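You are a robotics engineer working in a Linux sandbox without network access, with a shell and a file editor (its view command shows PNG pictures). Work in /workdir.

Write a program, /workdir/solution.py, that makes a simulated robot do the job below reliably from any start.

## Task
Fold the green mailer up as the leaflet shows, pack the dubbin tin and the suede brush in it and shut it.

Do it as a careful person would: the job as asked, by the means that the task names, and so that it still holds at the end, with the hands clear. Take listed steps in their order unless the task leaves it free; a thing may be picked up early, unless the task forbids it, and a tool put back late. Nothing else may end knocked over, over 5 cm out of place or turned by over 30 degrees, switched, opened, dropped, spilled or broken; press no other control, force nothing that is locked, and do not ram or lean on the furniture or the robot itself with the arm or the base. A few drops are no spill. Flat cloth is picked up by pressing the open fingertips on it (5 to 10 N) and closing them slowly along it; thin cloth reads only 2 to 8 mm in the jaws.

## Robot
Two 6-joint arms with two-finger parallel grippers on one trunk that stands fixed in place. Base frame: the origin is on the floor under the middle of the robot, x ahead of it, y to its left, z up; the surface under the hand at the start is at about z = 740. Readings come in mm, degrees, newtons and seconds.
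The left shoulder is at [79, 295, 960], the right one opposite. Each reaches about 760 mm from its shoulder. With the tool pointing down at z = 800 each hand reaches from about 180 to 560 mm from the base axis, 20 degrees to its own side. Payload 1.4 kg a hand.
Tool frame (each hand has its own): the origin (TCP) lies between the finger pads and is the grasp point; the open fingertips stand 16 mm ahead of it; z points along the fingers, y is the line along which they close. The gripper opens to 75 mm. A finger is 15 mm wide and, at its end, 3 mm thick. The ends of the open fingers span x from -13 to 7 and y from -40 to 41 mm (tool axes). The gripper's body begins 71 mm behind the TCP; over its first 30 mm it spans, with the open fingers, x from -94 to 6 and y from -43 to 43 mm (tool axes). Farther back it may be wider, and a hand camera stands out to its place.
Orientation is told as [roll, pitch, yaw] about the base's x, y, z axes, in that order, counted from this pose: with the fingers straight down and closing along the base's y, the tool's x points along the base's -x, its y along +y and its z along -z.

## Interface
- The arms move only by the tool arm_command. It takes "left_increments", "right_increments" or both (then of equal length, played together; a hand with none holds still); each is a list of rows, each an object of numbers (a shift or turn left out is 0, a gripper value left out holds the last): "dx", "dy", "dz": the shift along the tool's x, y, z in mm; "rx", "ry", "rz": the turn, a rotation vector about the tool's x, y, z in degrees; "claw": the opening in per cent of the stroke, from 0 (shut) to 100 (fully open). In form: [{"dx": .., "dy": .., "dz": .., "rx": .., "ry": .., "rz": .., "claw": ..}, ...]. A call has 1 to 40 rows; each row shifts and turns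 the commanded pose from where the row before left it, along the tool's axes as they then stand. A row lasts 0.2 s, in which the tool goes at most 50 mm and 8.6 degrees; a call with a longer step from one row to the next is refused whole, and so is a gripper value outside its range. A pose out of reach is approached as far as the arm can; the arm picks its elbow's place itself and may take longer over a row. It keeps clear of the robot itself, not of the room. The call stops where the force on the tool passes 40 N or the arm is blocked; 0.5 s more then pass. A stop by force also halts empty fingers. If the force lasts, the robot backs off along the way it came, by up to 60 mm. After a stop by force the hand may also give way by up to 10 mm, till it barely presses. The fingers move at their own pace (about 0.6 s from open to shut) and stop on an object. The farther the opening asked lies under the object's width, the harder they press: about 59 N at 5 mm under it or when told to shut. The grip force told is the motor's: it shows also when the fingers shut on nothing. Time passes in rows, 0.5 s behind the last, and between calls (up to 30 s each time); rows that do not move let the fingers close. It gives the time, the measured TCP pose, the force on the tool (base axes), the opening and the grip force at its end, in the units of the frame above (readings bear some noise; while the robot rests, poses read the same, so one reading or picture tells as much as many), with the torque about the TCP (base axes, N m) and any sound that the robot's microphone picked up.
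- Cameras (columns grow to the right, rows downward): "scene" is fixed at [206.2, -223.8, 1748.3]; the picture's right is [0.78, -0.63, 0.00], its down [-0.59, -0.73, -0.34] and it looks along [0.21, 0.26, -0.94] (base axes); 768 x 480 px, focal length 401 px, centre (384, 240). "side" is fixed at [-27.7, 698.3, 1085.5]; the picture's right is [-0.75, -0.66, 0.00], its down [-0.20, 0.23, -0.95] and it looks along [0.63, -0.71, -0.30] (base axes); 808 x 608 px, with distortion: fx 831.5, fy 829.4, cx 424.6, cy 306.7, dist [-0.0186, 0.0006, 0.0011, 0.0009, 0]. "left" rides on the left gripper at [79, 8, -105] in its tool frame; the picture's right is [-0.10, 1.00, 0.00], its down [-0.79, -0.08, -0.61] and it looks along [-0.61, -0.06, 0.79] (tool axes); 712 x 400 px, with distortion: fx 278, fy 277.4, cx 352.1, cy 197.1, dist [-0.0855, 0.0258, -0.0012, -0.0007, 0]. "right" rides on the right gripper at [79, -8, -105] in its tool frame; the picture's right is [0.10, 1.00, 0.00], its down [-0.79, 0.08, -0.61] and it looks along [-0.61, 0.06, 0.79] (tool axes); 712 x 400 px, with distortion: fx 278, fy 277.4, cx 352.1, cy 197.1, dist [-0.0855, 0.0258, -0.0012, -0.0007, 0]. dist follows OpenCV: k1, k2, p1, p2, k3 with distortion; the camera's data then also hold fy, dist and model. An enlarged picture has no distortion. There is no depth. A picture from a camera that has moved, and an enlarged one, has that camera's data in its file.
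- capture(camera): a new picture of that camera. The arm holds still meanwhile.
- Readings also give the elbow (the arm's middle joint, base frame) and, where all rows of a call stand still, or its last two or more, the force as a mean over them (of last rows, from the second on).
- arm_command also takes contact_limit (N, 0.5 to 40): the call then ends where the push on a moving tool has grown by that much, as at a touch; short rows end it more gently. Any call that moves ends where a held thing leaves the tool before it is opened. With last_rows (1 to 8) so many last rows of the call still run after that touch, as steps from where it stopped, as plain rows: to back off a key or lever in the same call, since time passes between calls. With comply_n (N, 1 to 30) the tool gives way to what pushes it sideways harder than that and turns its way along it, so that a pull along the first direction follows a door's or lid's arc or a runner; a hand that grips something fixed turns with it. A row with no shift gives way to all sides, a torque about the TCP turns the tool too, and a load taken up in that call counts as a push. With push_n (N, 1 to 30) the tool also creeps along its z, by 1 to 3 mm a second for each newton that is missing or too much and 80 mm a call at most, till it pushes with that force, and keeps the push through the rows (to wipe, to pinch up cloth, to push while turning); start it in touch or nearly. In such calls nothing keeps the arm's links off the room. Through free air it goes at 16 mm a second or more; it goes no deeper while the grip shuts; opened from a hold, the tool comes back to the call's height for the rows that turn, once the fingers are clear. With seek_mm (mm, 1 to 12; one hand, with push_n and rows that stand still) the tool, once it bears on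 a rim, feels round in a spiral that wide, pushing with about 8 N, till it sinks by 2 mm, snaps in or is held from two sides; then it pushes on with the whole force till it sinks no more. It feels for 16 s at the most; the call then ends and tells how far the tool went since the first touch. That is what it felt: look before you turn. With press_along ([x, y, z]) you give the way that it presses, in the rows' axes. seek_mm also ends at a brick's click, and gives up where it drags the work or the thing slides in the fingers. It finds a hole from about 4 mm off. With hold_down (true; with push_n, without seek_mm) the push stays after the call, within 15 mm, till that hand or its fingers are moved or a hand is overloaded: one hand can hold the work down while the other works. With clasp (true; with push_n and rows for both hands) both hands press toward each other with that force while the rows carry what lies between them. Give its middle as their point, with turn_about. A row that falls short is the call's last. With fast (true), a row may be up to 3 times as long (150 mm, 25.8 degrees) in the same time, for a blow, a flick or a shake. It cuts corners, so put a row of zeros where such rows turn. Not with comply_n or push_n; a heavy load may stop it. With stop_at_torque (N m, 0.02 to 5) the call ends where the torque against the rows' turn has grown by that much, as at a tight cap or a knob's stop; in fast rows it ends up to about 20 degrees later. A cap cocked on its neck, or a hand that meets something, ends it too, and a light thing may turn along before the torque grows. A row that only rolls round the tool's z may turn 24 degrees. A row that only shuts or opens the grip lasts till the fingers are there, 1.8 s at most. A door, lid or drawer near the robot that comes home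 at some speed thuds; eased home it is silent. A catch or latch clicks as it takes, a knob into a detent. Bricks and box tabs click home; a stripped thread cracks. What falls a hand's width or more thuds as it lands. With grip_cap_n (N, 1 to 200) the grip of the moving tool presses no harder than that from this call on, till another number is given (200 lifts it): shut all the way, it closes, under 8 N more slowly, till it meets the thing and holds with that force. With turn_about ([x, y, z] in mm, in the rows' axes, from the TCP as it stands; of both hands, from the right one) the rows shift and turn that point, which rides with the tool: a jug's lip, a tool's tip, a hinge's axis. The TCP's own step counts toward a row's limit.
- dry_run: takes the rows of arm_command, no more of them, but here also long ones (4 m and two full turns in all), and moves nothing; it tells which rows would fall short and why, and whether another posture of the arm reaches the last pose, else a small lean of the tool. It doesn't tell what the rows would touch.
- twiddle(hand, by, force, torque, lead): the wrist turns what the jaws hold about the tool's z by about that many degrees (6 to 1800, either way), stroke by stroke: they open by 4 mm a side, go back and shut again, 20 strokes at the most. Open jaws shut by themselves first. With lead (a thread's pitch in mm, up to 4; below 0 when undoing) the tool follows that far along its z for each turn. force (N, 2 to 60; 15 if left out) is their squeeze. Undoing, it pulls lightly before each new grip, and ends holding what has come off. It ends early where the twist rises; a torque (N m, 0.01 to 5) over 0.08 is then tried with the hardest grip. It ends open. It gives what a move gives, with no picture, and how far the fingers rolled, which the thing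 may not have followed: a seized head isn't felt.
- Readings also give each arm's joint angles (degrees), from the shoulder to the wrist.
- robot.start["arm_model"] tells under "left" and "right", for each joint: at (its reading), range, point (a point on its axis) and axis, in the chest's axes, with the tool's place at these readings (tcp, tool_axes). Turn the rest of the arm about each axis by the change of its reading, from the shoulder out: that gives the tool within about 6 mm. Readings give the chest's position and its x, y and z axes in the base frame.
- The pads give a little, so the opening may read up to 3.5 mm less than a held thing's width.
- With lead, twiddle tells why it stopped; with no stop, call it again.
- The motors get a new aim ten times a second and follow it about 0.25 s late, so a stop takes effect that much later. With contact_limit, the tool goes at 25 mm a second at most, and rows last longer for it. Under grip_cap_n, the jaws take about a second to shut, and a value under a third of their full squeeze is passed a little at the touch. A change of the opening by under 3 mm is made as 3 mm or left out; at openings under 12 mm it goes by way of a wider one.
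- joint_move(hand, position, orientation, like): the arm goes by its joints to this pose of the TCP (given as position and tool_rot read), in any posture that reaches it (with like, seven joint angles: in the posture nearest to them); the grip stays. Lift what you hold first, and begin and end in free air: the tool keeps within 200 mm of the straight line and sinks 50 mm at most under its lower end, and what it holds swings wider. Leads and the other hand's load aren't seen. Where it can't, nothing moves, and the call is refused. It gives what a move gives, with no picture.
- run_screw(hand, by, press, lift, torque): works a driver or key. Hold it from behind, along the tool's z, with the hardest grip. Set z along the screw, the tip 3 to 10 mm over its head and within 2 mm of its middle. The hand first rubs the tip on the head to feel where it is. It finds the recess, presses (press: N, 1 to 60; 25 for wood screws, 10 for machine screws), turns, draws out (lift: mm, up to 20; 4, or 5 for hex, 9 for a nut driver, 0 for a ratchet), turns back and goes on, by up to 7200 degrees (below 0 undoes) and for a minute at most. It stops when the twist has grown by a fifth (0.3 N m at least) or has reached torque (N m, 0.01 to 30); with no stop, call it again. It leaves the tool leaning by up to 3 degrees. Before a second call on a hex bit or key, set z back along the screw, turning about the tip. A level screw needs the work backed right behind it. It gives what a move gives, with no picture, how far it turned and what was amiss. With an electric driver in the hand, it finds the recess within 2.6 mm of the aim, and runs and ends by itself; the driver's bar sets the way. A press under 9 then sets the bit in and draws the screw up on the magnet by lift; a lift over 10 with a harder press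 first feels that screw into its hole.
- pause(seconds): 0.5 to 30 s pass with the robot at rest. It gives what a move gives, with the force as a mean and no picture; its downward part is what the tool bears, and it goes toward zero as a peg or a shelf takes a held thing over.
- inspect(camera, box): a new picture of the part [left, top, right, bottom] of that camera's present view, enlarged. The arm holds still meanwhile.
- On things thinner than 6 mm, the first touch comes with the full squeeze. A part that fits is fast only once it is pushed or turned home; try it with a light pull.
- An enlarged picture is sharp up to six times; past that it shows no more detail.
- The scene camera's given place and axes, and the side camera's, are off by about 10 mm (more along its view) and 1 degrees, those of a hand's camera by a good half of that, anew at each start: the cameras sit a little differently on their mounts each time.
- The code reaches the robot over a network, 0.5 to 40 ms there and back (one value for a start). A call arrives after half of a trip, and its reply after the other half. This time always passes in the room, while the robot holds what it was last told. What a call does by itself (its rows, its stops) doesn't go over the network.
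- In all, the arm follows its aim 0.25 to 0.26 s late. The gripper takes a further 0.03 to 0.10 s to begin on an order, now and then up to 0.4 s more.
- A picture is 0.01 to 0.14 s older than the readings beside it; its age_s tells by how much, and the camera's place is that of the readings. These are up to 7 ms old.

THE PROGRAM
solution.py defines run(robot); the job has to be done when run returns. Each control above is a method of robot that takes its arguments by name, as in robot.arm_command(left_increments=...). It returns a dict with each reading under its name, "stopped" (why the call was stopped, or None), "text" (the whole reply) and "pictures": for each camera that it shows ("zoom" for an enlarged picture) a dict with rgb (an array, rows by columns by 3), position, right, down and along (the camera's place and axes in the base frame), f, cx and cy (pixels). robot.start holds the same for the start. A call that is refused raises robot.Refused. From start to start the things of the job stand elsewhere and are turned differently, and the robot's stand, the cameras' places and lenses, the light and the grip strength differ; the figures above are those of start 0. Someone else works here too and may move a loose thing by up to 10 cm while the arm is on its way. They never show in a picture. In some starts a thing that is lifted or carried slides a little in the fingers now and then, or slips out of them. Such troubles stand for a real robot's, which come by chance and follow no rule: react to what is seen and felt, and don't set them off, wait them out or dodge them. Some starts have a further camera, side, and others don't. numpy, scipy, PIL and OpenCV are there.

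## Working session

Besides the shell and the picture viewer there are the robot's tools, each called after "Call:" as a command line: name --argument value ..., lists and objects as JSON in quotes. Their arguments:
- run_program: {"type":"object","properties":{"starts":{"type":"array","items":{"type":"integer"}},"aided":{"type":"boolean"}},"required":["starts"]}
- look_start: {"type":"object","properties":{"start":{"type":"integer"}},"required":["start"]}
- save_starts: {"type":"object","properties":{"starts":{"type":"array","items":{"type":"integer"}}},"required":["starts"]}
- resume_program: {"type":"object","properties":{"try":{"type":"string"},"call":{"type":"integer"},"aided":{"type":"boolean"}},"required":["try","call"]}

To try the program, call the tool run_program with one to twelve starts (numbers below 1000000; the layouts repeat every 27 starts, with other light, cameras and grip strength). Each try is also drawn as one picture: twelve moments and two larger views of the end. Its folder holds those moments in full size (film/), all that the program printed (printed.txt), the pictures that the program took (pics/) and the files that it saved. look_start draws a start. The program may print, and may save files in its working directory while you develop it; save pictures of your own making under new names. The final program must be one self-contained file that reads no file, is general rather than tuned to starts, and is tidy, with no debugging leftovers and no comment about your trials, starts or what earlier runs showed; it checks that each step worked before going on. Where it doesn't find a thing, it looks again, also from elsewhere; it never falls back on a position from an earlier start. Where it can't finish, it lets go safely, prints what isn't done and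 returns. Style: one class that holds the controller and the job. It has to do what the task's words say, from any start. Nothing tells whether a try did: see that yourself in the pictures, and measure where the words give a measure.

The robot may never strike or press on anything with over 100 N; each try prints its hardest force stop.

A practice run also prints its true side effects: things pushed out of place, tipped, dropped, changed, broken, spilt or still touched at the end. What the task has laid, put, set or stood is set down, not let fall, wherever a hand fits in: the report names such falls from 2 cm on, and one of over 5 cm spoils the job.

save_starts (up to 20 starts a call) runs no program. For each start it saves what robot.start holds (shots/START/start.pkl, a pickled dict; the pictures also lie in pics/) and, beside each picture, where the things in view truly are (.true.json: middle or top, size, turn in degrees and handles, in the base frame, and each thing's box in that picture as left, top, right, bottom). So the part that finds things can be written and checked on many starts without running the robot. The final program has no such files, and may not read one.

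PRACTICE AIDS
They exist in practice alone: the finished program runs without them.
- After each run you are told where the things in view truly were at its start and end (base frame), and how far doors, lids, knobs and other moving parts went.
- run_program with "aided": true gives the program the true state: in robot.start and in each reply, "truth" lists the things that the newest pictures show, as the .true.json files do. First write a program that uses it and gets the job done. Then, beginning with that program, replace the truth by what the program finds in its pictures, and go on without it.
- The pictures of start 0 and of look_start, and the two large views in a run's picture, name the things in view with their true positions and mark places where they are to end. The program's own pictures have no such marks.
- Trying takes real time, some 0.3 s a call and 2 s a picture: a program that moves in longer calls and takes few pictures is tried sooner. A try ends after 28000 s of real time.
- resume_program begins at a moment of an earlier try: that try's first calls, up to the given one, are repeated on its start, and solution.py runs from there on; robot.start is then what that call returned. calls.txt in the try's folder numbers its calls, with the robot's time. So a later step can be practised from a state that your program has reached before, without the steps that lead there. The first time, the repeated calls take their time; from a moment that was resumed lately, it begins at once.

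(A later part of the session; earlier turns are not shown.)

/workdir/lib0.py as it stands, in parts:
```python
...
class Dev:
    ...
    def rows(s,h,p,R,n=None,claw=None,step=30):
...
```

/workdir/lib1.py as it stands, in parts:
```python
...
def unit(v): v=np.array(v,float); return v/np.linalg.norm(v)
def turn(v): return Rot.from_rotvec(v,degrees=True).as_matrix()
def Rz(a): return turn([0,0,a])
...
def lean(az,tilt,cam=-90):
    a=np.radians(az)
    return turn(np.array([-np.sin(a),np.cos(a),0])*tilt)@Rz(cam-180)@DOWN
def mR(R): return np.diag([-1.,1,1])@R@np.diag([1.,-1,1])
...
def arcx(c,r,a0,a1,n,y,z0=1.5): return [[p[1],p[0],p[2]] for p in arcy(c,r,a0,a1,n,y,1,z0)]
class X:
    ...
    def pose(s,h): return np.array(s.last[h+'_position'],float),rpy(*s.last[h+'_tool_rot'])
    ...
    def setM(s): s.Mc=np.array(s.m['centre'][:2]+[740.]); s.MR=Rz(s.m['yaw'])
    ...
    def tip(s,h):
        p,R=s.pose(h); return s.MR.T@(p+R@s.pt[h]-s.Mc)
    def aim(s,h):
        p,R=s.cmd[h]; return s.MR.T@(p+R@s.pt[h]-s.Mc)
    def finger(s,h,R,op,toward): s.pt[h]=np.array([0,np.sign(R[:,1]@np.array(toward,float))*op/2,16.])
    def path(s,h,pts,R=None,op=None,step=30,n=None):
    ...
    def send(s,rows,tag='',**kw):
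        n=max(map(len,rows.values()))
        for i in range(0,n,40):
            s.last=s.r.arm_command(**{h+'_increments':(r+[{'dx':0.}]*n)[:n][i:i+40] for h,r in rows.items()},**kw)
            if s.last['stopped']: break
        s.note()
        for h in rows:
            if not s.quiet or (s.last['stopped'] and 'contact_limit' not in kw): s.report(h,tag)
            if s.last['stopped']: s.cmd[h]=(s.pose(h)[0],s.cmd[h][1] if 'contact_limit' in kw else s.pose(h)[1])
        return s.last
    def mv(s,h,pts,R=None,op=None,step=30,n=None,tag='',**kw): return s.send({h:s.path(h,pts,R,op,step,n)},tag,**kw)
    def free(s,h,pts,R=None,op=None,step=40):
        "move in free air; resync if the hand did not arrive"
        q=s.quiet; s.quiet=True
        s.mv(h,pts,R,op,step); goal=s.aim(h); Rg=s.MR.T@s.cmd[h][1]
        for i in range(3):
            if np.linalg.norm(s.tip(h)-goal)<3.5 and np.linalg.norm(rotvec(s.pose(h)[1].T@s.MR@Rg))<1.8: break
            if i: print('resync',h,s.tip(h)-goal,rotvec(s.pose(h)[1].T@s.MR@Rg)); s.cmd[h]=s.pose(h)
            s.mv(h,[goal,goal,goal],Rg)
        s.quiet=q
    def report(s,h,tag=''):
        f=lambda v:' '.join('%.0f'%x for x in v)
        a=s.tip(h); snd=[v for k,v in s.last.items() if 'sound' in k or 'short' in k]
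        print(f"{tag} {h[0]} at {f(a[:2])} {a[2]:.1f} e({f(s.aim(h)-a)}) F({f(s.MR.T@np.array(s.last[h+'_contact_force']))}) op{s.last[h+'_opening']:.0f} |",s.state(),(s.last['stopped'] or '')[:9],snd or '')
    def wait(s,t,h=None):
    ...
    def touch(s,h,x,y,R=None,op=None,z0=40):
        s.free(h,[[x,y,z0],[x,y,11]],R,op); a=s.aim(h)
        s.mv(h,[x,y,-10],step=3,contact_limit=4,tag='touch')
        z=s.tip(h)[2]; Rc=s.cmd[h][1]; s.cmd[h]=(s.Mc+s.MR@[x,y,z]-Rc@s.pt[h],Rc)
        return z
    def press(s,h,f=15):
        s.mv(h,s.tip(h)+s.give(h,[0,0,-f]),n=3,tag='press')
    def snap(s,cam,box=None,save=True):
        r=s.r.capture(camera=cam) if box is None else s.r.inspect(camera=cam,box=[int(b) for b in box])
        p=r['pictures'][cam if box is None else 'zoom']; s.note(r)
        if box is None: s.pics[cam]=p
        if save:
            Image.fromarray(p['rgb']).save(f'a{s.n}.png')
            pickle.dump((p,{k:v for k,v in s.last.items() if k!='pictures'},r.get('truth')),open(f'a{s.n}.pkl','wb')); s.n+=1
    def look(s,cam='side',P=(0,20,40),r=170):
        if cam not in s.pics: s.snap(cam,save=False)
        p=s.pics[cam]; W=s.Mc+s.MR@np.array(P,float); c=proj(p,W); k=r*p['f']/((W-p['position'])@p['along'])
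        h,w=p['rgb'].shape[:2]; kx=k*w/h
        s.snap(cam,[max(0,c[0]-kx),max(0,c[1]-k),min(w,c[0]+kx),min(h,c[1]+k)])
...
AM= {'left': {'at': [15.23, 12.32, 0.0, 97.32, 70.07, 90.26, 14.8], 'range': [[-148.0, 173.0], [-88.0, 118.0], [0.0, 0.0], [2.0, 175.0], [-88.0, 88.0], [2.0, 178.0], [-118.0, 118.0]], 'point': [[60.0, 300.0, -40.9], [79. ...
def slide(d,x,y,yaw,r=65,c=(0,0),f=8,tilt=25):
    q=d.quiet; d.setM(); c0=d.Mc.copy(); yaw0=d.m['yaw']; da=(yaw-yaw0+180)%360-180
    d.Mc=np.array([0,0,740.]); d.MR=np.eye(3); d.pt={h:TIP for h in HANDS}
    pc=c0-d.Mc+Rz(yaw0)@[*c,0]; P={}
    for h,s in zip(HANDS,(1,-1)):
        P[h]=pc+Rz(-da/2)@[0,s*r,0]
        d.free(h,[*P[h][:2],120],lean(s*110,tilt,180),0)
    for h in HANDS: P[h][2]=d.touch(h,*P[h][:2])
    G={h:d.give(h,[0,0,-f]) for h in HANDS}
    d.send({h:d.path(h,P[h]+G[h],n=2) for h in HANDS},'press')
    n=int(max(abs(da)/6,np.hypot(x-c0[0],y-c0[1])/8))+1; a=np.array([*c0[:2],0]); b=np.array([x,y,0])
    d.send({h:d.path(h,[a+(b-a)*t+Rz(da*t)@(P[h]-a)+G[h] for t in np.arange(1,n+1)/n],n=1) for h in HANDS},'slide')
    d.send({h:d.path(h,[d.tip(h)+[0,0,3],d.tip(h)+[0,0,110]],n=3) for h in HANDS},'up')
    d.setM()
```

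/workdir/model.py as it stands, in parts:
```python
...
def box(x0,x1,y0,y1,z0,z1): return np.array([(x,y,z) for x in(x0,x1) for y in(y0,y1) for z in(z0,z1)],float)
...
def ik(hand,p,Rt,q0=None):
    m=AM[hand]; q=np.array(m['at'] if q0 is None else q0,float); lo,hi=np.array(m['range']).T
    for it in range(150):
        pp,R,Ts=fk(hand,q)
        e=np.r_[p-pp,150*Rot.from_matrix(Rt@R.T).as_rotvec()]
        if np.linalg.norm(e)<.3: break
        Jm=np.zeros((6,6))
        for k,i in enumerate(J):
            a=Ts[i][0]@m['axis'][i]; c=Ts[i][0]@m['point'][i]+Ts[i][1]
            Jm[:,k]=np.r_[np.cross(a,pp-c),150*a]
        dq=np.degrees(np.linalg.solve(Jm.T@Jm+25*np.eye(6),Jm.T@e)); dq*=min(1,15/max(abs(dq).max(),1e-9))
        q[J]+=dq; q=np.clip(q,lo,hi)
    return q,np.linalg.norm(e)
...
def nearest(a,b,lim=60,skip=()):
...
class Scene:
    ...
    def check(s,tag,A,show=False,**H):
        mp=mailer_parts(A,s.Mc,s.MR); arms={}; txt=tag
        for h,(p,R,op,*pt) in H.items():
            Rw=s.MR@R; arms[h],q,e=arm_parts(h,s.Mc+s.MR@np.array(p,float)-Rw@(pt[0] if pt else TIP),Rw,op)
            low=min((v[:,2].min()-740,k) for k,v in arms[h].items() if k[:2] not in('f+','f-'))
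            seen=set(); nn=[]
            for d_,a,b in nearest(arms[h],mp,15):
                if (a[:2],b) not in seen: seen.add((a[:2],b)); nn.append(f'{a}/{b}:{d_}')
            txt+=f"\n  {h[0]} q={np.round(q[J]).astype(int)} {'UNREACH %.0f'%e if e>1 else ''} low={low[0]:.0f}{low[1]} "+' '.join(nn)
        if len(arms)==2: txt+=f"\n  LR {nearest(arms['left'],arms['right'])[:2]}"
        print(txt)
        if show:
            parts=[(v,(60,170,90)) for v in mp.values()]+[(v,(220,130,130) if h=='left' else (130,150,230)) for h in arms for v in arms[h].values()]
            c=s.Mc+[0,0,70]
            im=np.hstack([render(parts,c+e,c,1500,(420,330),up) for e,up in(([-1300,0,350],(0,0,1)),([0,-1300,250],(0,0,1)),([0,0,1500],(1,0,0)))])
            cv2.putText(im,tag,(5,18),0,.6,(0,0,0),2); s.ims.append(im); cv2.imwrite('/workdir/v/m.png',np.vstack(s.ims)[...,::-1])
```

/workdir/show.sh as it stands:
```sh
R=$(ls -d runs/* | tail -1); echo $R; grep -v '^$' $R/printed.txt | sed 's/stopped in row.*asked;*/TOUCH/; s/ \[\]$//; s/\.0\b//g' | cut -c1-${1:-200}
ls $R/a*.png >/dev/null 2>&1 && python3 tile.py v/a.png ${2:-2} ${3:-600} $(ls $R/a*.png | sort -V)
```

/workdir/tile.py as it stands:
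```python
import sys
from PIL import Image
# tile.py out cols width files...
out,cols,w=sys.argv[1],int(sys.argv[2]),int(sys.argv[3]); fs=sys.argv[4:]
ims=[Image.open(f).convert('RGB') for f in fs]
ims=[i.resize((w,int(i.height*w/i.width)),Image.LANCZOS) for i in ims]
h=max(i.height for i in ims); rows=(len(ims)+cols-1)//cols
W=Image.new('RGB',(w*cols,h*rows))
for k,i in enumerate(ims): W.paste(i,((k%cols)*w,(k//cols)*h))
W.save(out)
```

Call:
run_program --starts '[9]' --aided true

```text
start 9: the program ran to its end; ended at 40 s after 34 calls; force stops 0; side effects: care box is still touched; picture: runs/015_start9/film.png
truly, at the start (base frame, mm): green mailer middle [351.0, 6.0, 741.0], turned -82.0 degrees; dubbin tin middle [469.0, 288.0, 750.0], turned 106.0 degrees; green mailer inside top [355.0, 6.0, 743.0], turned -82.0 degrees; suede brush middle [564.0, -205.0, 752.0], turned 164.0 degrees; boot stud middle [458.0, -600.0, 870.0], turned -90.0 degrees; worn stud middle [502.0, -600.0, 866.0], turned -90.0 degrees; green mailer left wall top middle [331.0, 145.0, 741.0], turned to 0.0 degrees (shut 90.0, open 0.0); green mailer left inner wall middle [327.0, 172.0, 741.0], turned to 0.0 degrees (shut 90.0, open 0.0); green mailer left outer wall middle [335.0, 118.0, 741.0], turned to -0.0 degrees (shut 90.0, open 0.0); green mailer left back ear middle [412.0, 124.0, 741.0], turned to 0.0 degrees (shut 90.0, open 0.0); scrap tray middle [410.0, -465.0, 752.0], turned -90.0 degrees; green mailer left front ear middle [260.0, 102.0, 741.0], turned to -0.0 degrees (shut 90.0, open 0.0); green mailer left lid wing middle [492.0, 121.0, 741.0], turned to 0.0 degrees (shut 90.0, open 0.0); green mailer back wall middle [429.0, 17.0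, 741.0], turned to -0.0 degrees (shut 90.0, open 0.0); green mailer front wall middle [274.0, -5.0, 741.0], turned to 0.0 degrees (shut 90.0, open 0.0); green mailer lid middle [504.0, 28.0, 741.0], turned to -0.0 degrees (shut 90.0, open 0.0)
truly, at the end (base frame, mm): green mailer middle [353.0, 1.0, 741.0], turned -79.0 degrees; dubbin tin middle [469.0, 288.0, 750.0], turned 106.0 degrees; green mailer inside top [357.0, 2.0, 743.0], turned -79.0 degrees; suede brush middle [564.0, -205.0, 752.0], turned 164.0 degrees; green mailer right lid wing middle [524.0, -62.0, 742.0], turned to 0.0 degrees (shut 90.0, open 0.0); green mailer back wall middle [430.0, 16.0, 741.0], turned to -0.0 degrees (shut 90.0, open 0.0); green mailer right back ear middle [449.0, -90.0, 742.0], turned to 0.0 degrees (shut 90.0, open 0.0); green mailer lid middle [505.0, 31.0, 742.0], turned to 0.0 degrees (shut 90.0, open 0.0); green mailer front wall middle [277.0, -13.0, 742.0], turned to 0.1 degrees (shut 90.0, open 0.0); green mailer left outer wall middle [332.0, 112.0, 742.0], turned to 0.1 degrees (shut 90.0, open 0.0); green mailer left back ear middle [408.0, 122.0, 742.0], turned to 0.0 degrees (shut 90.0, open 0.0); green mailer right outer wall middle [375.0, -110.0, 742.0], turned to 0.0 degrees (shut 90.0, open 0.0); green mailer tuck flap middle [576.0, 44.0, 742.0], turned to -0.0 degrees (shut 90.0, open 0.0); green mailer left wall top middle [327.0, 140.0, 742.0], turned to 0.0 degrees (shut 90.0, open 0.0); green mailer right wall top middle [380.0, -137.0, 742.0], turned to -0.0 degrees (shut 90.0, open 0.0); green mailer left front ear middle [258.0, 93.0, 742.0], turned to 0.0 degrees (shut 90.0, open 0.0)
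truly, parts that move: green mailer left wall top turns from 90 (shut) to 0 (open) degrees: 0 at the start, 0 to 0 on the way, 0 at the end; green mailer left inner wall turns from 90 (shut) to 0 (open) degrees: 0 at the start, 0 to 0 on the way, -0 at the end; green mailer left outer wall turns from 90 (shut) to 0 (open) degrees: -0 at the start, -0 to 0.1 on the way, 0.1 at the end; green mailer left back ear turns from 90 (shut) to 0 (open) degrees: 0 at the start, 0 to 0 on the way, 0 at the end; green mailer left front ear turns from 90 (shut) to 0 (open) degrees: -0 at the start, -0 to -0 on the way, 0 at the end; green mailer left lid wing turns from 90 (shut) to 0 (open) degrees: 0 at the start, 0 to 0 on the way, 0 at the end; green mailer back wall turns from 90 (shut) to 0 (open) degrees: -0 at the start, -0 to -0 on the way, -0 at the end; green mailer front wall turns from 90 (shut) to 0 (open) degrees: 0 at the start, 0 to 0.1 on the way, 0.1 at the end
```

```bash
cd /workdir && sh show.sh 200 3 500
```

```text
runs/015_start9
resync left [-0.6  3.6 -1.4] [ 0.8 -0.2 -0.4]
resync left [ 1.9 -2.7  2.4] [-0.3  0.2  0.1]
touch l at 345 68 0.1 e(1 2 -10) F(-1 1 1) op0 | M=(351,5,741,-82,0) stopped i 
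resync right [-1.2 -4.1  0.5] [-0.7 -0.2  0.2]
touch r at 355 -60 5 e(1 1 -15) F(2 -3 2) op0 | M=(352,5,741,-82,0) stopped i 
press l at 345 69 -1.9 e(-4 10 -5) F(1 1 9) op0 |   
press r at 354 -61 3.6 e(-5 -6 -6) F(2 -3 13) op0 |   
slide l at 348 67 -1.4 e(16 6 -6) F(-6 7 16) op0 | M=(352,4,741,-82,0)  
slide r at 357 -64 3.7 e(-2 -9 -6) F(-2 1 5) op0 |   
up l at 353 61 108.4 e(-5 6 0) F(-0 -0 -1) op0 | M=(353,3,742,-82,0)  
up r at 362 -60 114 e(-5 -4 -0) F(-0 -1 -1) op0 |   
resync left [ 2.2 -3.   2.6] [-0.8 -0.9 -0.4]
touch l at 1 36 -0.8 e(-1 -1 -9) F(-1 -1 1) op0 | M=(353,2,741,-82,0) stopped i 
press l at -2 35 -6.1 e(-25 -15 -19) F(-5 -0 20) op0 |   
resync right [ -3.1 -16.1   1. ] [-0.4  1.7 -0.5]
resync right [ -2.9 -16.2  -0. ] [-0.4  1.7 -0.4]
resync right [ -2.8 -17.    1.3] [-0.4  1.1 -0.6]
resync right [-2.8  7.  -1.4] [0.2 2.6 1.1]
touch r at 121 157 4.5 e(3 6 -14) F(1 -2 1) op75 |  stopped i 
 r at 107 158 2.6 e(-2 5 1) F(1 -1 1) op75 | M=(353,2,741,-79,0)  
 r at 103 154 12.5 e(-5 9 13) F(-0 1 -2) op75 | M=(353,1,741,-79,0)  
END M=(353,1,741,-79,0)
```

```bash
cd /workdir && python3 -c "
from model import *
p,l,t=pickle.load(open('runs/015_start9/a0.pkl','rb'))
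print(l['right_joint angles'],l['right_position'],l['right_tool_rot'],l['left_joint angles'],l['left_tool_rot'],l['text'][:600])
S=Scene(353,2,-82)
for z in (0,25,100):
  S.check('b',{},0,right=([105,163,z],lean(0,28),75,np.array([0,-37.5,16])))
  S.check('b',{},0,right=([105,163,z],lean(0,28),75,np.array([0,37.5,16])))
print(lean(0,28))
"; cat runs/015_start9/calls.txt | tail -12 | cut -c1-200
```

```text
[19.0, 83.0, 0.0, 17.9, 73.5, 62.5, 11.8] [516.4, -52.9, 784.2] [28.0, 0.0, 8.5] [31.3, 39.9, 0.0, 116.3, -5.6, 73.9, 44.4] [-31.6, -10.4, 11.8] t: 39.7
left_position: [384.8, 14.2, 750.8]
left_tool_rot: [-31.6, -10.4, 11.8]
left_contact_force: [0.6, 0.6, 2.8]
left_wrist_torque: [-0.01, 0.03, -0.01]
left_opening: 0.0
left_grip_force: 41.2
left_joint angles: [31.3, 39.9, 0.0, 116.3, -5.6, 73.9, 44.4]
left_elbow: [221.9, 201.9, 1162.1]
right_position: [516.4, -52.9, 784.2]
right_tool_rot: [28.0, 0.0, 8.5]
right_contact_force: [1.4, 0.7, -1.6]
right_wrist_torque: [-0.04, -0.04, 0.02]
right_opening: 74.8
right_grip_force: 0.2
right_joint angles: [19.0, 83.0, 0.0, 17.9, 73.5, 62.5, 11.8]
right_elbow: [327.1, -207.9, 992.0]
right hand out of
b
  r q=[19 89  9 76 63 12] UNREACH 6 low=65body f-0/rw:0
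b
  r q=[12 90 14 74 62  4]  low=30body f+0/rw:0
b
  r q=[19 88  6 81 63 12] UNREACH 7 low=90body 
b
  r q=[12 87 14 76 62  4] UNREACH 1 low=55body 
b
  r q=[19 77 11 85 62 13] UNREACH 17 low=165body 
b
  r q=[12 75 23 79 62  5] UNREACH 9 low=130body 
[[ 0.  -0.9 -0.5]
 [-1.  -0.  -0. ]
 [-0.   0.5 -0.9]]
23 30.0 s arm_command
24 30.7 s arm_command
25 31.4 s arm_command
26 31.4 s capture
27 32.6 s arm_command
28 33.7 s arm_command
29 34.4 s arm_command
30 35.3 s arm_command
31 36.8 s arm_command
32 38.4 s arm_command
33 39.7 s arm_command
34 39.7 s capture
```

View /workdir/runs/015_start9/a0.png

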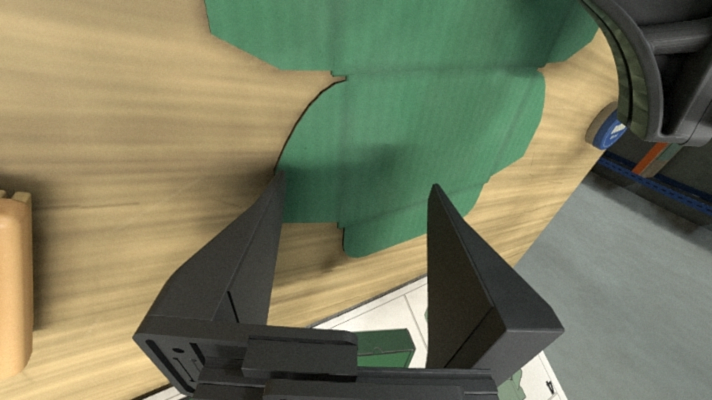

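```bash
cd /workdir && python3 -c "
from model import *
p,l,t=pickle.load(open('runs/015_start9/a0.pkl','rb'))
print(l['text'][580:900]); print([k for k in l if 'left_' not in k and 'right_' not in k])
"
python3 - <<'E'
s=open('/workdir/lib1.py').read()
s=s.replace("""snd=[v for k,v in s.last.items() if 'sound' in k or 'short' in k]""","""snd=[l[:70] for l in s.last['text'].split('\\n') if not l.startswith(('t:','left_','right_','chest','stopped'))]; o=HANDS[h=='left']; Fo=s.MR.T@np.array(s.last[o+'_contact_force'])
        if np.linalg.norm(Fo)>4: snd.append('other '+f(Fo))""")
s=s.replace("snd or '')","*snd)")
open('/workdir/lib1.py','w').write(s)
s=open('/workdir/model.py').read()
s=s.replace("lo,hi=np.array(m['range']).T","lo,hi=np.array(m['range']).T; lo[3]=20")
s=s.replace("""        if len(arms)==2""","""            bm=nearest(arms[h],{'beam':box(-60,130,-480,480,850,900)},30,('upper',))
            if bm: txt+=f' BEAM{bm[0]}'
        if len(arms)==2""")
open('/workdir/model.py','w').write(s)
E
cat > e5.py <<'E'
def go(d):
    d.Mc=np.array([0,0,740.]); d.MR=np.eye(3)
    P={'left':np.array([351,70,0.]),'right':np.array([351,-60,0.])}
    for h,s in zip(HANDS,(1,-1)): d.free(h,[*P[h][:2],120],lean(s*110,25,180),0)
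    for h in HANDS: P[h][2]=d.touch(h,*P[h][:2])
    d.send({h:d.path(h,P[h],n=3) for h in HANDS},'press',push_n=4)
    d.send({h:d.path(h,P[h]+[40,0,0],step=5) for h in HANDS},'slide',push_n=4)
    c=np.array([391,5,0])
    d.send({h:d.path(h,[c+Rz(-a)@(P[h]+[40,0,0]-c) for a in range(5,31,5)],n=1) for h in HANDS},'turn',push_n=4)
    for h in HANDS: d.cmd[h]=d.pose(h)
    d.free('right',d.tip('right')+[0,-50,100]); 
    d.free('left',d.tip('left')+[0,0,30]); d.setM()
    d.touch('left',0,35,lean(200,25,-90),0,30); d.press('left',15)
    d.mv('right',d.aim('right')+[0,0,-20])
    d.snap('right',save=False); d.report('right')
    d.mv('right',d.aim('right')+[0,0,-20])
    d.touch('right',150,80)
    d.mv('right',d.aim('right')+[0,0,20])
E
cat lib1.py e5.py > solution.py
```

```text
0]
right hand out of reach, approached as far as the arm can: row 4 (row 4: the arm can't take that pose from this posture; short by 8.0 mm and 0.0 degrees)
right joints allow a turn about the tool's z of: [100.0, -130.0]
chest position: [0.1, 0.1, 960.1]
chest axes: [[1.0, 0.0, 0.0], [0.0, 1.0, 0.0], [0.0, 0.0, 1.0]]
['stopped', 'text', 't', 'right hand out of reach, approached as far as the arm can', "right joints allow a turn about the tool's z of", 'chest position', 'chest axes', 'truth']
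```

Call:
run_program --starts '[9]' --aided true

```text
start 9: the program ran to its end; ended at 41 s after 34 calls; force stops 0; side effects: care box is still touched; picture: runs/016_start9/film.png
truly, at the start (base frame, mm): green mailer middle [351.0, 6.0, 741.0], turned -82.0 degrees; dubbin tin middle [469.0, 288.0, 750.0], turned 106.0 degrees; green mailer inside top [355.0, 6.0, 743.0], turned -82.0 degrees; suede brush middle [564.0, -205.0, 752.0], turned 164.0 degrees; boot stud middle [458.0, -600.0, 870.0], turned -90.0 degrees; worn stud middle [502.0, -600.0, 866.0], turned -90.0 degrees; green mailer left wall top middle [331.0, 145.0, 741.0], turned to 0.0 degrees (shut 90.0, open 0.0); green mailer left inner wall middle [327.0, 172.0, 741.0], turned to 0.0 degrees (shut 90.0, open 0.0); green mailer left outer wall middle [335.0, 118.0, 741.0], turned to -0.0 degrees (shut 90.0, open 0.0); green mailer left back ear middle [412.0, 124.0, 741.0], turned to 0.0 degrees (shut 90.0, open 0.0); scrap tray middle [410.0, -465.0, 752.0], turned -90.0 degrees; green mailer left front ear middle [260.0, 102.0, 741.0], turned to -0.0 degrees (shut 90.0, open 0.0); green mailer left lid wing middle [492.0, 121.0, 741.0], turned to 0.0 degrees (shut 90.0, open 0.0); green mailer back wall middle [429.0, 17.0, 741.0], turned to -0.0 degrees (shut 90.0, open 0.0); green mailer front wall middle [274.0, -5.0, 741.0], turned to 0.0 degrees (shut 90.0, open 0.0); green mailer lid middle [504.0, 28.0, 741.0], turned to -0.0 degrees (shut 90.0, open 0.0)
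truly, at the end (base frame, mm): green mailer middle [353.0, 12.0, 741.0], turned -84.0 degrees; dubbin tin middle [469.0, 288.0, 750.0], turned 106.0 degrees; green mailer inside top [357.0, 13.0, 743.0], turned -84.0 degrees; suede brush middle [564.0, -205.0, 752.0], turned 164.0 degrees; green mailer back wall middle [431.0, 20.0, 741.0], turned to -0.0 degrees (shut 90.0, open 0.0); green mailer right back ear middle [441.0, -87.0, 742.0], turned to 0.0 degrees (shut 90.0, open 0.0); green mailer right inner wall middle [371.0, -155.0, 742.0], turned to -0.0 degrees (shut 90.0, open 0.0); green mailer right wall top middle [368.0, -128.0, 742.0], turned to -0.0 degrees (shut 90.0, open 0.0); green mailer right outer wall middle [365.0, -100.0, 742.0], turned to 0.0 degrees (shut 90.0, open 0.0); green mailer right lid wing middle [518.0, -66.0, 742.0], turned to 0.0 degrees (shut 90.0, open 0.0); green mailer front wall middle [276.0, 4.0, 742.0], turned to 0.0 degrees (shut 90.0, open 0.0); green mailer left outer wall middle [341.0, 125.0, 742.0], turned to 0.0 degrees (shut 90.0, open 0.0); green mailer left back ear middle [418.0, 128.0, 742.0], turned to 0.0 degrees (shut 90.0, open 0.0); green mailer lid middle [507.0, 28.0, 742.0], turned to 0.0 degrees (shut 90.0, open 0.0); green mailer left wall top middle [338.0, 152.0, 742.0], turned to -0.0 degrees (shut 90.0, open 0.0); green mailer left front ear middle [266.0, 112.0, 742.0], turned to 0.0 degrees (shut 90.0, open 0.0)
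truly, parts that move: green mailer left wall top turns from 90 (shut) to 0 (open) degrees: 0 at the start, 0 to 0 on the way, -0 at the end; green mailer left inner wall turns from 90 (shut) to 0 (open) degrees: 0 at the start, 0 to 0 on the way, -0 at the end; green mailer left outer wall turns from 90 (shut) to 0 (open) degrees: -0 at the start, -0 to -0 on the way, 0 at the end; green mailer left back ear turns from 90 (shut) to 0 (open) degrees: 0 at the start, 0 to 0 on the way, 0 at the end; green mailer left front ear turns from 90 (shut) to 0 (open) degrees: -0 at the start, -0 to -0 on the way, 0 at the end; green mailer left lid wing turns from 90 (shut) to 0 (open) degrees: 0 at the start, 0 to 0 on the way, 0 at the end; green mailer back wall turns from 90 (shut) to 0 (open) degrees: -0 at the start, -0 to -0 on the way, -0 at the end; green mailer front wall turns from 90 (shut) to 0 (open) degrees: 0 at the start, 0 to 0 on the way, 0 at the end
```

```bash
cd /workdir && sh show.sh 200 3 500
```

```text
runs/016_start9
resync left [-0.4  3.4 -0.8] [ 0.7 -0.4 -0.4]
touch l at 352 66 -0.3 e(-1 4 -10) F(2 1 4) op0 | M=(351,5,741,-82,0) stopped i left joints allow a turn about the tool's z of: [150, -90]
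resync right [-3.1 -4.4  0.3] [-0.6 -0.4 -0. ]
touch r at 351 -61 5.1 e(0 1 -15) F(-1 -0 1) op0 | M=(351,4,741,-82,0) stopped i right joints allow a turn about the tool's z of: [90, -150]
press l at 351 65 -1 e(-0 5 1) F(-2 5 8) op0 |   left joints allow a turn about the tool's z of: [150, -90] right joints allow a turn about the tool's z of: [90, -150] other -3 -3 8
press r at 351 -61 4 e(0 1 1) F(-3 -3 8) op0 |   left joints allow a turn about the tool's z of: [150, -90] right joints allow a turn about the tool's z of: [90, -150] other -2 5 8
slide l at 387 61 -0.1 e(4 9 -0) F(-2 1 3) op0 | M=(360,4,741,-82,0)  left joints allow a turn about the tool's z of: [150, -90] right joints allow a turn about the tool's z of: [90, -150] other -2 0 
slide r at 387 -56 4.6 e(4 -4 0) F(-2 0 4) op0 |   left joints allow a turn about the tool's z of: [150, -90] right joints allow a turn about the tool's z of: [90, -150] other -2 1 3
turn l at 424 53 -0 e(-1 8 -0) F(-3 0 2) op0 | M=(353,12,741,-84,0)  left joints allow a turn about the tool's z of: [150, -90] right joints allow a turn about the tool's z of: [80, -160] other 4 -2 5
turn r at 372 -45 5 e(-13 -6 0) F(4 -2 5) op0 |   left joints allow a turn about the tool's z of: [150, -90] right joints allow a turn about the tool's z of: [80, -160]
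resync right [-6.4 -3.3 -5.4] [-2.  -1.9 -1.3]
resync left [-1.1  0.7 -5. ] [ 0.3 -0.3  0.1]
resync left [-1.  -0.7  3.7] [ 0.2 -0.3 -0.8]
touch l at -0 35 -0.8 e(0 -0 -9) F(-0 -1 2) op0 |  stopped i left joints allow a turn about the tool's z of: [160, -70]
press l at -1 34 -4.3 e(-18 -11 -14) F(-2 -0 16) op0 |   left joints allow a turn about the tool's z of: [160, -80]
 r at 110 0 86.9 e(-2 7 -2) F(0 -0 1) op0 |   right joints allow a turn about the tool's z of: [90, -150] other -2 0 15
 r at 110 0 86.9 e(-2 7 -2) F(0 -0 1) op0 |   right joints allow a turn about the tool's z of: [90, -150] other -2 0 15
 r at 110 -0 67.2 e(-1 8 -2) F(0 0 0) op0 |   right joints allow a turn about the tool's z of: [90, -150] other -2 -0 15
resync right [ 1.8 -5.2  0.6] [-0.7 -0.7 -0.9]
touch r at 148 80 2.1 e(2 0 -12) F(1 2 3) op0 |  stopped i right joints allow a turn about the tool's z of: [100, -140] other -2 1 5
 r at 148 83 19.7 e(2 -3 2) F(-0 0 -1) op0 |   right joints allow a turn about the tool's z of: [100, -140] other -2 -0 4
END M=(353,12,741,-84,0)
```

```bash
cd /workdir
python3 - <<'E'
s=open('/workdir/lib1.py').read()
s=s.replace("'chest','stopped'))]","'chest','stopped','left joints','right joints'))]")
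s=s.replace("if np.linalg.norm(Fo)>4:","if np.linalg.norm(Fo)>4 and not both:").replace("def report(s,h,tag=''):","def report(s,h,tag='',both=False):").replace("s.report(h,tag)\n            if s.last['stopped']: s.cmd","s.report(h,tag,len(rows)>1)\n            if s.last['stopped']: s.cmd")
s=s.replace("<3.5 and","<5 and")
open('/workdir/lib1.py','w').write(s)
E
cat > e5.py <<'E'
def go(d):
    d.Mc=np.array([0,0,740.]); d.MR=np.eye(3); h='left'; sg=1
    for tag,R,op,pt in (('vert',lean(0,0,180),0,TIP),('side20',lean(90,20,180),0,TIP),('back20',lean(180,20,180),0,TIP),('open0',lean(0,0,180),20,TIP),('open20',lean(90,20,180),30,np.array([0,15,16.])),('back20open',lean(180,20,180),20,TIP)):
        d.pt[h]=pt; c=np.array(d.m['centre'][:2]+[0.]); print(tag)
        d.quiet=True; c[2]=d.touch(h,*c[:2],R,op); al=[float(v) for v in R.T@[0,0,-1.]]
        d.mv(h,c,n=4,push_n=8,press_along=al); d.quiet=False; d.report(h)
        d.mv(h,c+[50*sg,0,0],step=5,push_n=8,press_along=al); sg=-sg
        d.cmd[h]=d.pose(h); d.free(h,d.tip(h)+[0,0,30])
E
cat lib1.py e5.py > solution.py
```

```text
(no output)
```

Call:
run_program --starts '[9]' --aided true

```text
start 9: the program ran to its end; ended at 68 s after 48 calls; force stops 0; side effects: none; picture: runs/017_start9/film.png
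truly, at the start (base frame, mm): green mailer middle [351.0, 6.0, 741.0], turned -82.0 degrees; dubbin tin middle [469.0, 288.0, 750.0], turned 106.0 degrees; green mailer inside top [355.0, 6.0, 743.0], turned -82.0 degrees; suede brush middle [564.0, -205.0, 752.0], turned 164.0 degrees; boot stud middle [458.0, -600.0, 870.0], turned -90.0 degrees; worn stud middle [502.0, -600.0, 866.0], turned -90.0 degrees; green mailer left wall top middle [331.0, 145.0, 741.0], turned to 0.0 degrees (shut 90.0, open 0.0); green mailer left inner wall middle [327.0, 172.0, 741.0], turned to 0.0 degrees (shut 90.0, open 0.0); green mailer left outer wall middle [335.0, 118.0, 741.0], turned to -0.0 degrees (shut 90.0, open 0.0); green mailer left back ear middle [412.0, 124.0, 741.0], turned to 0.0 degrees (shut 90.0, open 0.0); scrap tray middle [410.0, -465.0, 752.0], turned -90.0 degrees; green mailer left front ear middle [260.0, 102.0, 741.0], turned to -0.0 degrees (shut 90.0, open 0.0); green mailer left lid wing middle [492.0, 121.0, 741.0], turned to 0.0 degrees (shut 90.0, open 0.0); green mailer back wall middle [429.0, 17.0, 741.0], turned to -0.0 degrees (shut 90.0, open 0.0); green mailer front wall middle [274.0, -5.0, 741.0], turned to 0.0 degrees (shut 90.0, open 0.0); green mailer lid middle [504.0, 28.0, 741.0], turned to -0.0 degrees (shut 90.0, open 0.0)
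truly, at the end (base frame, mm): green mailer middle [372.0, -28.0, 741.0], turned -79.0 degrees; dubbin tin middle [469.0, 288.0, 750.0], turned 106.0 degrees; green mailer inside top [376.0, -28.0, 743.0], turned -79.0 degrees; suede brush middle [564.0, -205.0, 752.0], turned 164.0 degrees; green mailer front wall middle [296.0, -43.0, 742.0], turned to 0.0 degrees (shut 90.0, open 0.0); green mailer back wall middle [449.0, -14.0, 742.0], turned to 0.0 degrees (shut 90.0, open 0.0); green mailer right outer wall middle [393.0, -139.0, 742.0], turned to 0.0 degrees (shut 90.0, open 0.0); green mailer right front ear middle [317.0, -149.0, 742.0], turned to 0.0 degrees (shut 90.0, open 0.0); green mailer left outer wall middle [351.0, 83.0, 742.0], turned to 0.0 degrees (shut 90.0, open 0.0); green mailer left front ear middle [277.0, 64.0, 742.0], turned to 0.0 degrees (shut 90.0, open 0.0); green mailer right wall top middle [398.0, -167.0, 742.0], turned to -0.0 degrees (shut 90.0, open 0.0); green mailer right back ear middle [467.0, -120.0, 742.0], turned to 0.0 degrees (shut 90.0, open 0.0); green mailer left wall top middle [346.0, 110.0, 742.0], turned to -0.0 degrees (shut 90.0, open 0.0); green mailer left back ear middle [427.0, 92.0, 742.0], turned to 0.0 degrees (shut 90.0, open 0.0); boot stud middle [458.0, -600.0, 870.0], turned -90.0 degrees; green mailer right inner wall middle [403.0, -194.0, 742.0], turned to -0.0 degrees (shut 90.0, open 0.0)
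truly, parts that move: green mailer left wall top turns from 90 (shut) to 0 (open) degrees: 0 at the start, 0 to 0 on the way, -0 at the end; green mailer left inner wall turns from 90 (shut) to 0 (open) degrees: 0 at the start, 0 to 0 on the way, -0 at the end; green mailer left outer wall turns from 90 (shut) to 0 (open) degrees: -0 at the start, -0 to -0 on the way, 0 at the end; green mailer left back ear turns from 90 (shut) to 0 (open) degrees: 0 at the start, 0 to 0 on the way, 0 at the end; green mailer left front ear turns from 90 (shut) to 0 (open) degrees: -0 at the start, -0 to -0 on the way, 0 at the end; green mailer left lid wing turns from 90 (shut) to 0 (open) degrees: 0 at the start, 0 to 0 on the way, 0 at the end; green mailer back wall turns from 90 (shut) to 0 (open) degrees: -0 at the start, -0 to -0 on the way, 0 at the end; green mailer front wall turns from 90 (shut) to 0 (open) degrees: 0 at the start, 0 to 0 on the way, 0 at the end
```

```bash
cd /workdir && sh show.sh 200 3 500
```

```text
runs/017_start9
vert
 l at 350 6 3.6 e(1 0 1) F(2 -1 11) op0 | M=(351,6,741,-82,0) 
 l at 384 6 3.6 e(17 0 1) F(-7 2 10) op0 | M=(378,5,741,-81,0) 
resync left [ 14.8  -1.9 -10.8] [ 0.   3.7 -0.1]
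side20
 l at 378 7 0.5 e(1 -2 1) F(-2 5 12) op0 | M=(379,5,741,-81,0) 
 l at 346 -3 -0.4 e(-17 8 2) F(5 1 9) op0 | M=(354,-7,741,-81,0) 
resync left [-16.2   9.   -8.2] [ 2.6 -3.3  0.9]
back20
 l at 351 -6 0.7 e(1 -1 1) F(-2 1 9) op0 | M=(352,-7,741,-81,0) 
 l at 398 -11 0.5 e(4 4 1) F(-4 1 8) op0 | M=(389,-11,741,-80,0) 
resync left [ 3.   2.  -6.7] [ 0.4  0.7 -0. ]
open0
resync left [3.4 2.8 4.7] [0.8 0.7 0.5]
 l at 388 -10 3.3 e(1 -1 1) F(-1 1 11) op20 |  
 l at 354 -15 3.8 e(-15 4 1) F(6 -0 9) op20 | M=(364,-15,741,-80,0) 
resync left [-13.6   4.4  -7.2] [ 1.  -3.2  0.2]
open20
 l at 361 -16 1.1 e(1 1 1) F(2 3 13) op30 | M=(362,-15,741,-80,0) 
 l at 399 -22 1.7 e(13 7 1) F(-5 2 8) op30 | M=(389,-25,741,-79,0) 
resync left [10.2  3.1 -9.9] [ 1.6  2.7 -1.3]
back20open
 l at 388 -23 0.6 e(2 -2 2) F(-3 2 10) op20 | M=(390,-25,741,-80,0) 
 l at 364 -29 0.2 e(-24 4 2) F(5 -0 6) op20 | M=(374,-28,741,-79,0) 
resync left [-20.5   7.1 -11.1] [ 0.7 -5.2 -0.9]
END M=(372,-28,741,-79,0)
```

```bash
cd /workdir
python3 - <<'E'
s=open('/workdir/lib1.py').read()
s=s[:s.index('def slide')]+'''def slide(d,x,y,yaw,r=85,c=(0,0),f=5,tilt=14,lag=12):
    d.setM(); c0=d.Mc.copy(); yaw0=d.m['yaw']; da=(yaw-yaw0+180)%360-180
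    d.Mc=np.array([0,0,740.]); d.MR=np.eye(3); d.pt={h:np.array([3,0,16.]) for h in HANDS}
    pc=c0-d.Mc+Rz(yaw0)@[*c,0]; P={}; R=lean(180,tilt,180); al=[float(v) for v in R.T@[0,0,-1.]]
    for h,s in zip(HANDS,(1,-1)):
        P[h]=pc+Rz(-da/2)@[0,s*r,0]
        d.free(h,[*P[h][:2],120],R,0)
    q=d.quiet; d.quiet=True
    for h in HANDS: P[h][2]=d.touch(h,*P[h][:2])
    d.send({h:d.path(h,P[h],n=3) for h in HANDS},'press',push_n=f,press_along=al); d.quiet=q
    n=int(max(abs(da)/5,np.hypot(x-c0[0],y-c0[1])/8))+1; a=np.array([*c0[:2],0]); b=np.array([x,y,0]); W={}
    for h in HANDS:
        w=[a+(b-a)*t+Rz(da*t)@(P[h]-a) for t in np.arange(0,n+1)/n]; W[h]=w[1:]+[w[-1]+unit(w[-1]-w[-2])*lag]
    d.send({h:d.path(h,W[h],n=1) for h in HANDS},'slide',push_n=f,press_along=al)
    for h in HANDS: d.cmd[h]=(d.cmd[h][0]*[1,1,0]+d.pose(h)[0]*[0,0,1]-[0,0,5],d.cmd[h][1])
    d.quiet=True
    d.send({h:d.path(h,[d.tip(h)+[0,0,3],d.tip(h)+[0,0,110]],n=3) for h in HANDS},'up'); d.quiet=q
    d.setM(); d.pt={h:TIP for h in HANDS}
'''
open('/workdir/lib1.py','w').write(s)
E
cat > e5.py <<'E'
def go(d):
    slide(d,385,0,-90)
    R=turn([22,0,0])@lean(0,28); d.finger('right',R,75,[1,0,0]); d.pt['right'][0]=4
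    d.free('right',[125,165,100],R,75)
    d.touch('left',0,35,lean(210,22,-90),0,30)
    d.snap('right',save=False); d.setM()
    z=d.touch('right',124,163)
    d.press('left',18)
    d.mv('right',[105,163,z-1],step=4)
    d.mv('right',arcx(76.8,29,0,45,4,163,z))
    d.snap('right')
    if d.A['rw']<10: return
    d.mv('right',[[85,160,35],[70,150,55]],turn([22,0,0])@lean(0,45),step=10)
    d.look(P=(40,120,30))
    d.mv('right',[[100,160,30],[140,160,30]],step=10)
    d.look(P=(40,120,30))
E
cat lib1.py e5.py > solution.py
```

```text
(no output)
```

Call:
run_program --starts '[9]' --aided true

```text
start 9: the program ran to its end; ended at 37 s after 29 calls; force stops 0; side effects: care box is still touched; picture: runs/018_start9/film.png
truly, at the start (base frame, mm): green mailer middle [351.0, 6.0, 741.0], turned -82.0 degrees; dubbin tin middle [469.0, 288.0, 750.0], turned 106.0 degrees; green mailer inside top [355.0, 6.0, 743.0], turned -82.0 degrees; suede brush middle [564.0, -205.0, 752.0], turned 164.0 degrees; boot stud middle [458.0, -600.0, 870.0], turned -90.0 degrees; worn stud middle [502.0, -600.0, 866.0], turned -90.0 degrees; green mailer left wall top middle [331.0, 145.0, 741.0], turned to 0.0 degrees (shut 90.0, open 0.0); green mailer left inner wall middle [327.0, 172.0, 741.0], turned to 0.0 degrees (shut 90.0, open 0.0); green mailer left outer wall middle [335.0, 118.0, 741.0], turned to -0.0 degrees (shut 90.0, open 0.0); green mailer left back ear middle [412.0, 124.0, 741.0], turned to 0.0 degrees (shut 90.0, open 0.0); scrap tray middle [410.0, -465.0, 752.0], turned -90.0 degrees; green mailer left front ear middle [260.0, 102.0, 741.0], turned to -0.0 degrees (shut 90.0, open 0.0); green mailer left lid wing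 middle [492.0, 121.0, 741.0], turned to 0.0 degrees (shut 90.0, open 0.0); green mailer back wall middle [429.0, 17.0, 741.0], turned to -0.0 degrees (shut 90.0, open 0.0); green mailer front wall middle [274.0, -5.0, 741.0], turned to 0.0 degrees (shut 90.0, open 0.0); green mailer lid middle [504.0, 28.0, 741.0], turned to -0.0 degrees (shut 90.0, open 0.0)
truly, at the end (base frame, mm): green mailer middle [374.0, 0.0, 741.0], turned -81.0 degrees; dubbin tin middle [469.0, 288.0, 750.0], turned 106.0 degrees; green mailer inside top [378.0, 1.0, 743.0], turned -81.0 degrees; suede brush middle [564.0, -205.0, 752.0], turned 164.0 degrees; green mailer right lid wing middle [543.0, -67.0, 741.0], turned to -0.0 degrees (shut 90.0, open 0.0); green mailer back wall middle [451.0, 13.0, 741.0], turned to 0.0 degrees (shut 90.0, open 0.0); green mailer lid middle [526.0, 26.0, 742.0], turned to -0.0 degrees (shut 90.0, open 0.0); green mailer right back ear middle [467.0, -94.0, 742.0], turned to 0.0 degrees (shut 90.0, open 0.0); green mailer front wall middle [297.0, -12.0, 742.0], turned to 0.0 degrees (shut 90.0, open 0.0); green mailer tuck flap middle [598.0, 37.0, 742.0], turned to -0.0 degrees (shut 90.0, open 0.0); green mailer left outer wall middle [355.0, 112.0, 742.0], turned to 0.0 degrees (shut 90.0, open 0.0); green mailer left back ear middle [432.0, 119.0, 742.0], turned to 0.0 degrees (shut 90.0, open 0.0); green mailer right outer wall middle [392.0, -111.0, 742.0], turned to 0.0 degrees (shut 90.0, open 0.0); green mailer left wall top middle [351.0, 139.0, 742.0], turned to -0.0 degrees (shut 90.0, open 0.0); green mailer right wall top middle [397.0, -139.0, 742.0], turned to 0.0 degrees (shut 90.0, open 0.0); green mailer left front ear middle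 [281.0, 94.0, 742.0], turned to 0.0 degrees (shut 90.0, open 0.0)
truly, parts that move: green mailer left wall top turns from 90 (shut) to 0 (open) degrees: 0 at the start, 0 to 0 on the way, -0 at the end; green mailer left inner wall turns from 90 (shut) to 0 (open) degrees: 0 at the start, 0 to 0 on the way, -0 at the end; green mailer left outer wall turns from 90 (shut) to 0 (open) degrees: -0 at the start, -0 to -0 on the way, 0 at the end; green mailer left back ear turns from 90 (shut) to 0 (open) degrees: 0 at the start, 0 to 0 on the way, 0 at the end; green mailer left front ear turns from 90 (shut) to 0 (open) degrees: -0 at the start, -0 to -0 on the way, 0 at the end; green mailer left lid wing turns from 90 (shut) to 0 (open) degrees: 0 at the start, 0 to 0 on the way, 0 at the end; green mailer back wall turns from 90 (shut) to 0 (open) degrees: -0 at the start, -0 to -0 on the way, 0 at the end; green mailer front wall turns from 90 (shut) to 0 (open) degrees: 0 at the start, 0 to 0 on the way, 0 at the end
```

```bash
cd /workdir && sh show.sh 200 3 500
```

```text
runs/018_start9
resync right [-4.6  0.2  3.2] [ 0.3 -0.5  0.5]
slide l at 403 79 0.1 e(-0 4 0) F(-2 2 1) op0 | M=(374,1,741,-81,0) 
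slide r at 384 -85 3.4 e(6 -3 1) F(-2 0 4) op0 |  
resync right [1.6 2.4 4.9] [-0.4  0.9 -0. ]
resync left [-2.  -1.4  4.7] [ 0.6 -0.7 -0.9]
touch l at 0 34 -0.9 e(-0 1 -9) F(-1 1 4) op0 |  stopped i
touch r at 125 161 2.7 e(-1 2 -13) F(1 3 5) op75 | M=(374,0,741,-81,0) stopped i
press l at -1 33 -5.4 e(-22 -14 -17) F(-3 1 17) op0 |  
 r at 112 162 2.1 e(-7 1 -0) F(4 -3 2) op75 |   other -4 -1 18
 r at 100 164 17.9 e(-2 -1 5) F(-0 0 -2) op75 |   other -3 -0 17
END M=(374,0,741,-81,0)
```

```bash
cd /workdir && cat >> lib1.py <<'E'
def flift(d,h,edge,hinge,y,tilt=28,back=0,down=2,pre=16,top=40,rows=4,op=50,hold=18,push=0,key=()):
    "friction-lift a flap whose edge faces +-x"
    s=1 if h=='right' else -1; o=HANDS[h=='left']; q=d.quiet; d.quiet=True
    R=turn([back,0,0])@lean(0,tilt); R=R if s>0 else mR(R)
    d.finger(h,R,op,[s,0,0]); d.pt[h][0]=4 if back else 0
    d.free(h,[s*(edge+9),y,40],R,op); d.snap(h,save=False); d.setM()
    z=d.touch(h,s*(edge+9),y); d.press(o,hold)
    if push:
        d.mv(h,[s*(edge-pre),y,z],step=4,push_n=push,press_along=[float(v) for v in R.T@[0,0,-1.]])
    else: d.mv(h,[[s*(edge+9),y,z-down],[s*(edge-pre),y,z-down]],step=5)
    d.report(h,f'{edge} t{tilt} b{back} d{down} p{pre} r{rows} u{push} z{z:.1f}')
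    L=edge-hinge
    d.mv(h,[[s*(hinge+L*np.cos(a)-pre),y,z+L*np.sin(a)] for a in np.radians(np.linspace(0,top,rows+1)[1:])],n=1); d.report(h,'   ')
    ok=sum(d.A.get(k,0) for k in key)>15
    d.free(h,[[s*(edge+15),y,d.aim(h)[2]],[s*(edge+15),y,60]]); d.quiet=q
    return ok
E
cat > e5.py <<'E'
def go(d):
    slide(d,385,0,-98,f=10,lag=22)
    d.free('right',[125,165,100],turn([22,0,0])@lean(0,28),50)
    d.touch('left',0,35,lean(210,22,-90),0,30)
    for kw in (dict(down=1),dict(down=3),dict(push=5),dict(down=3,tilt=10),dict(down=3,pre=24)):
        if flift(d,'right',116.6,76.8,163,back=22,key=['rw'],**kw): break
    for kw in (dict(down=1,tilt=10),dict(down=3,tilt=10),dict(down=3)):
        if flift(d,'right',133.4,84.8,72,key=['rbe'],**kw): break
    for kw in (dict(down=1,tilt=0),dict(down=3,tilt=0),dict(down=1,tilt=15),dict(down=3,tilt=15),dict(down=1),dict(down=3)):
        if flift(d,'right',189.8,137,0,key=['RT','RI'],**kw): break
E
cat lib1.py e5.py > solution.py
```

```text
(no output)
```

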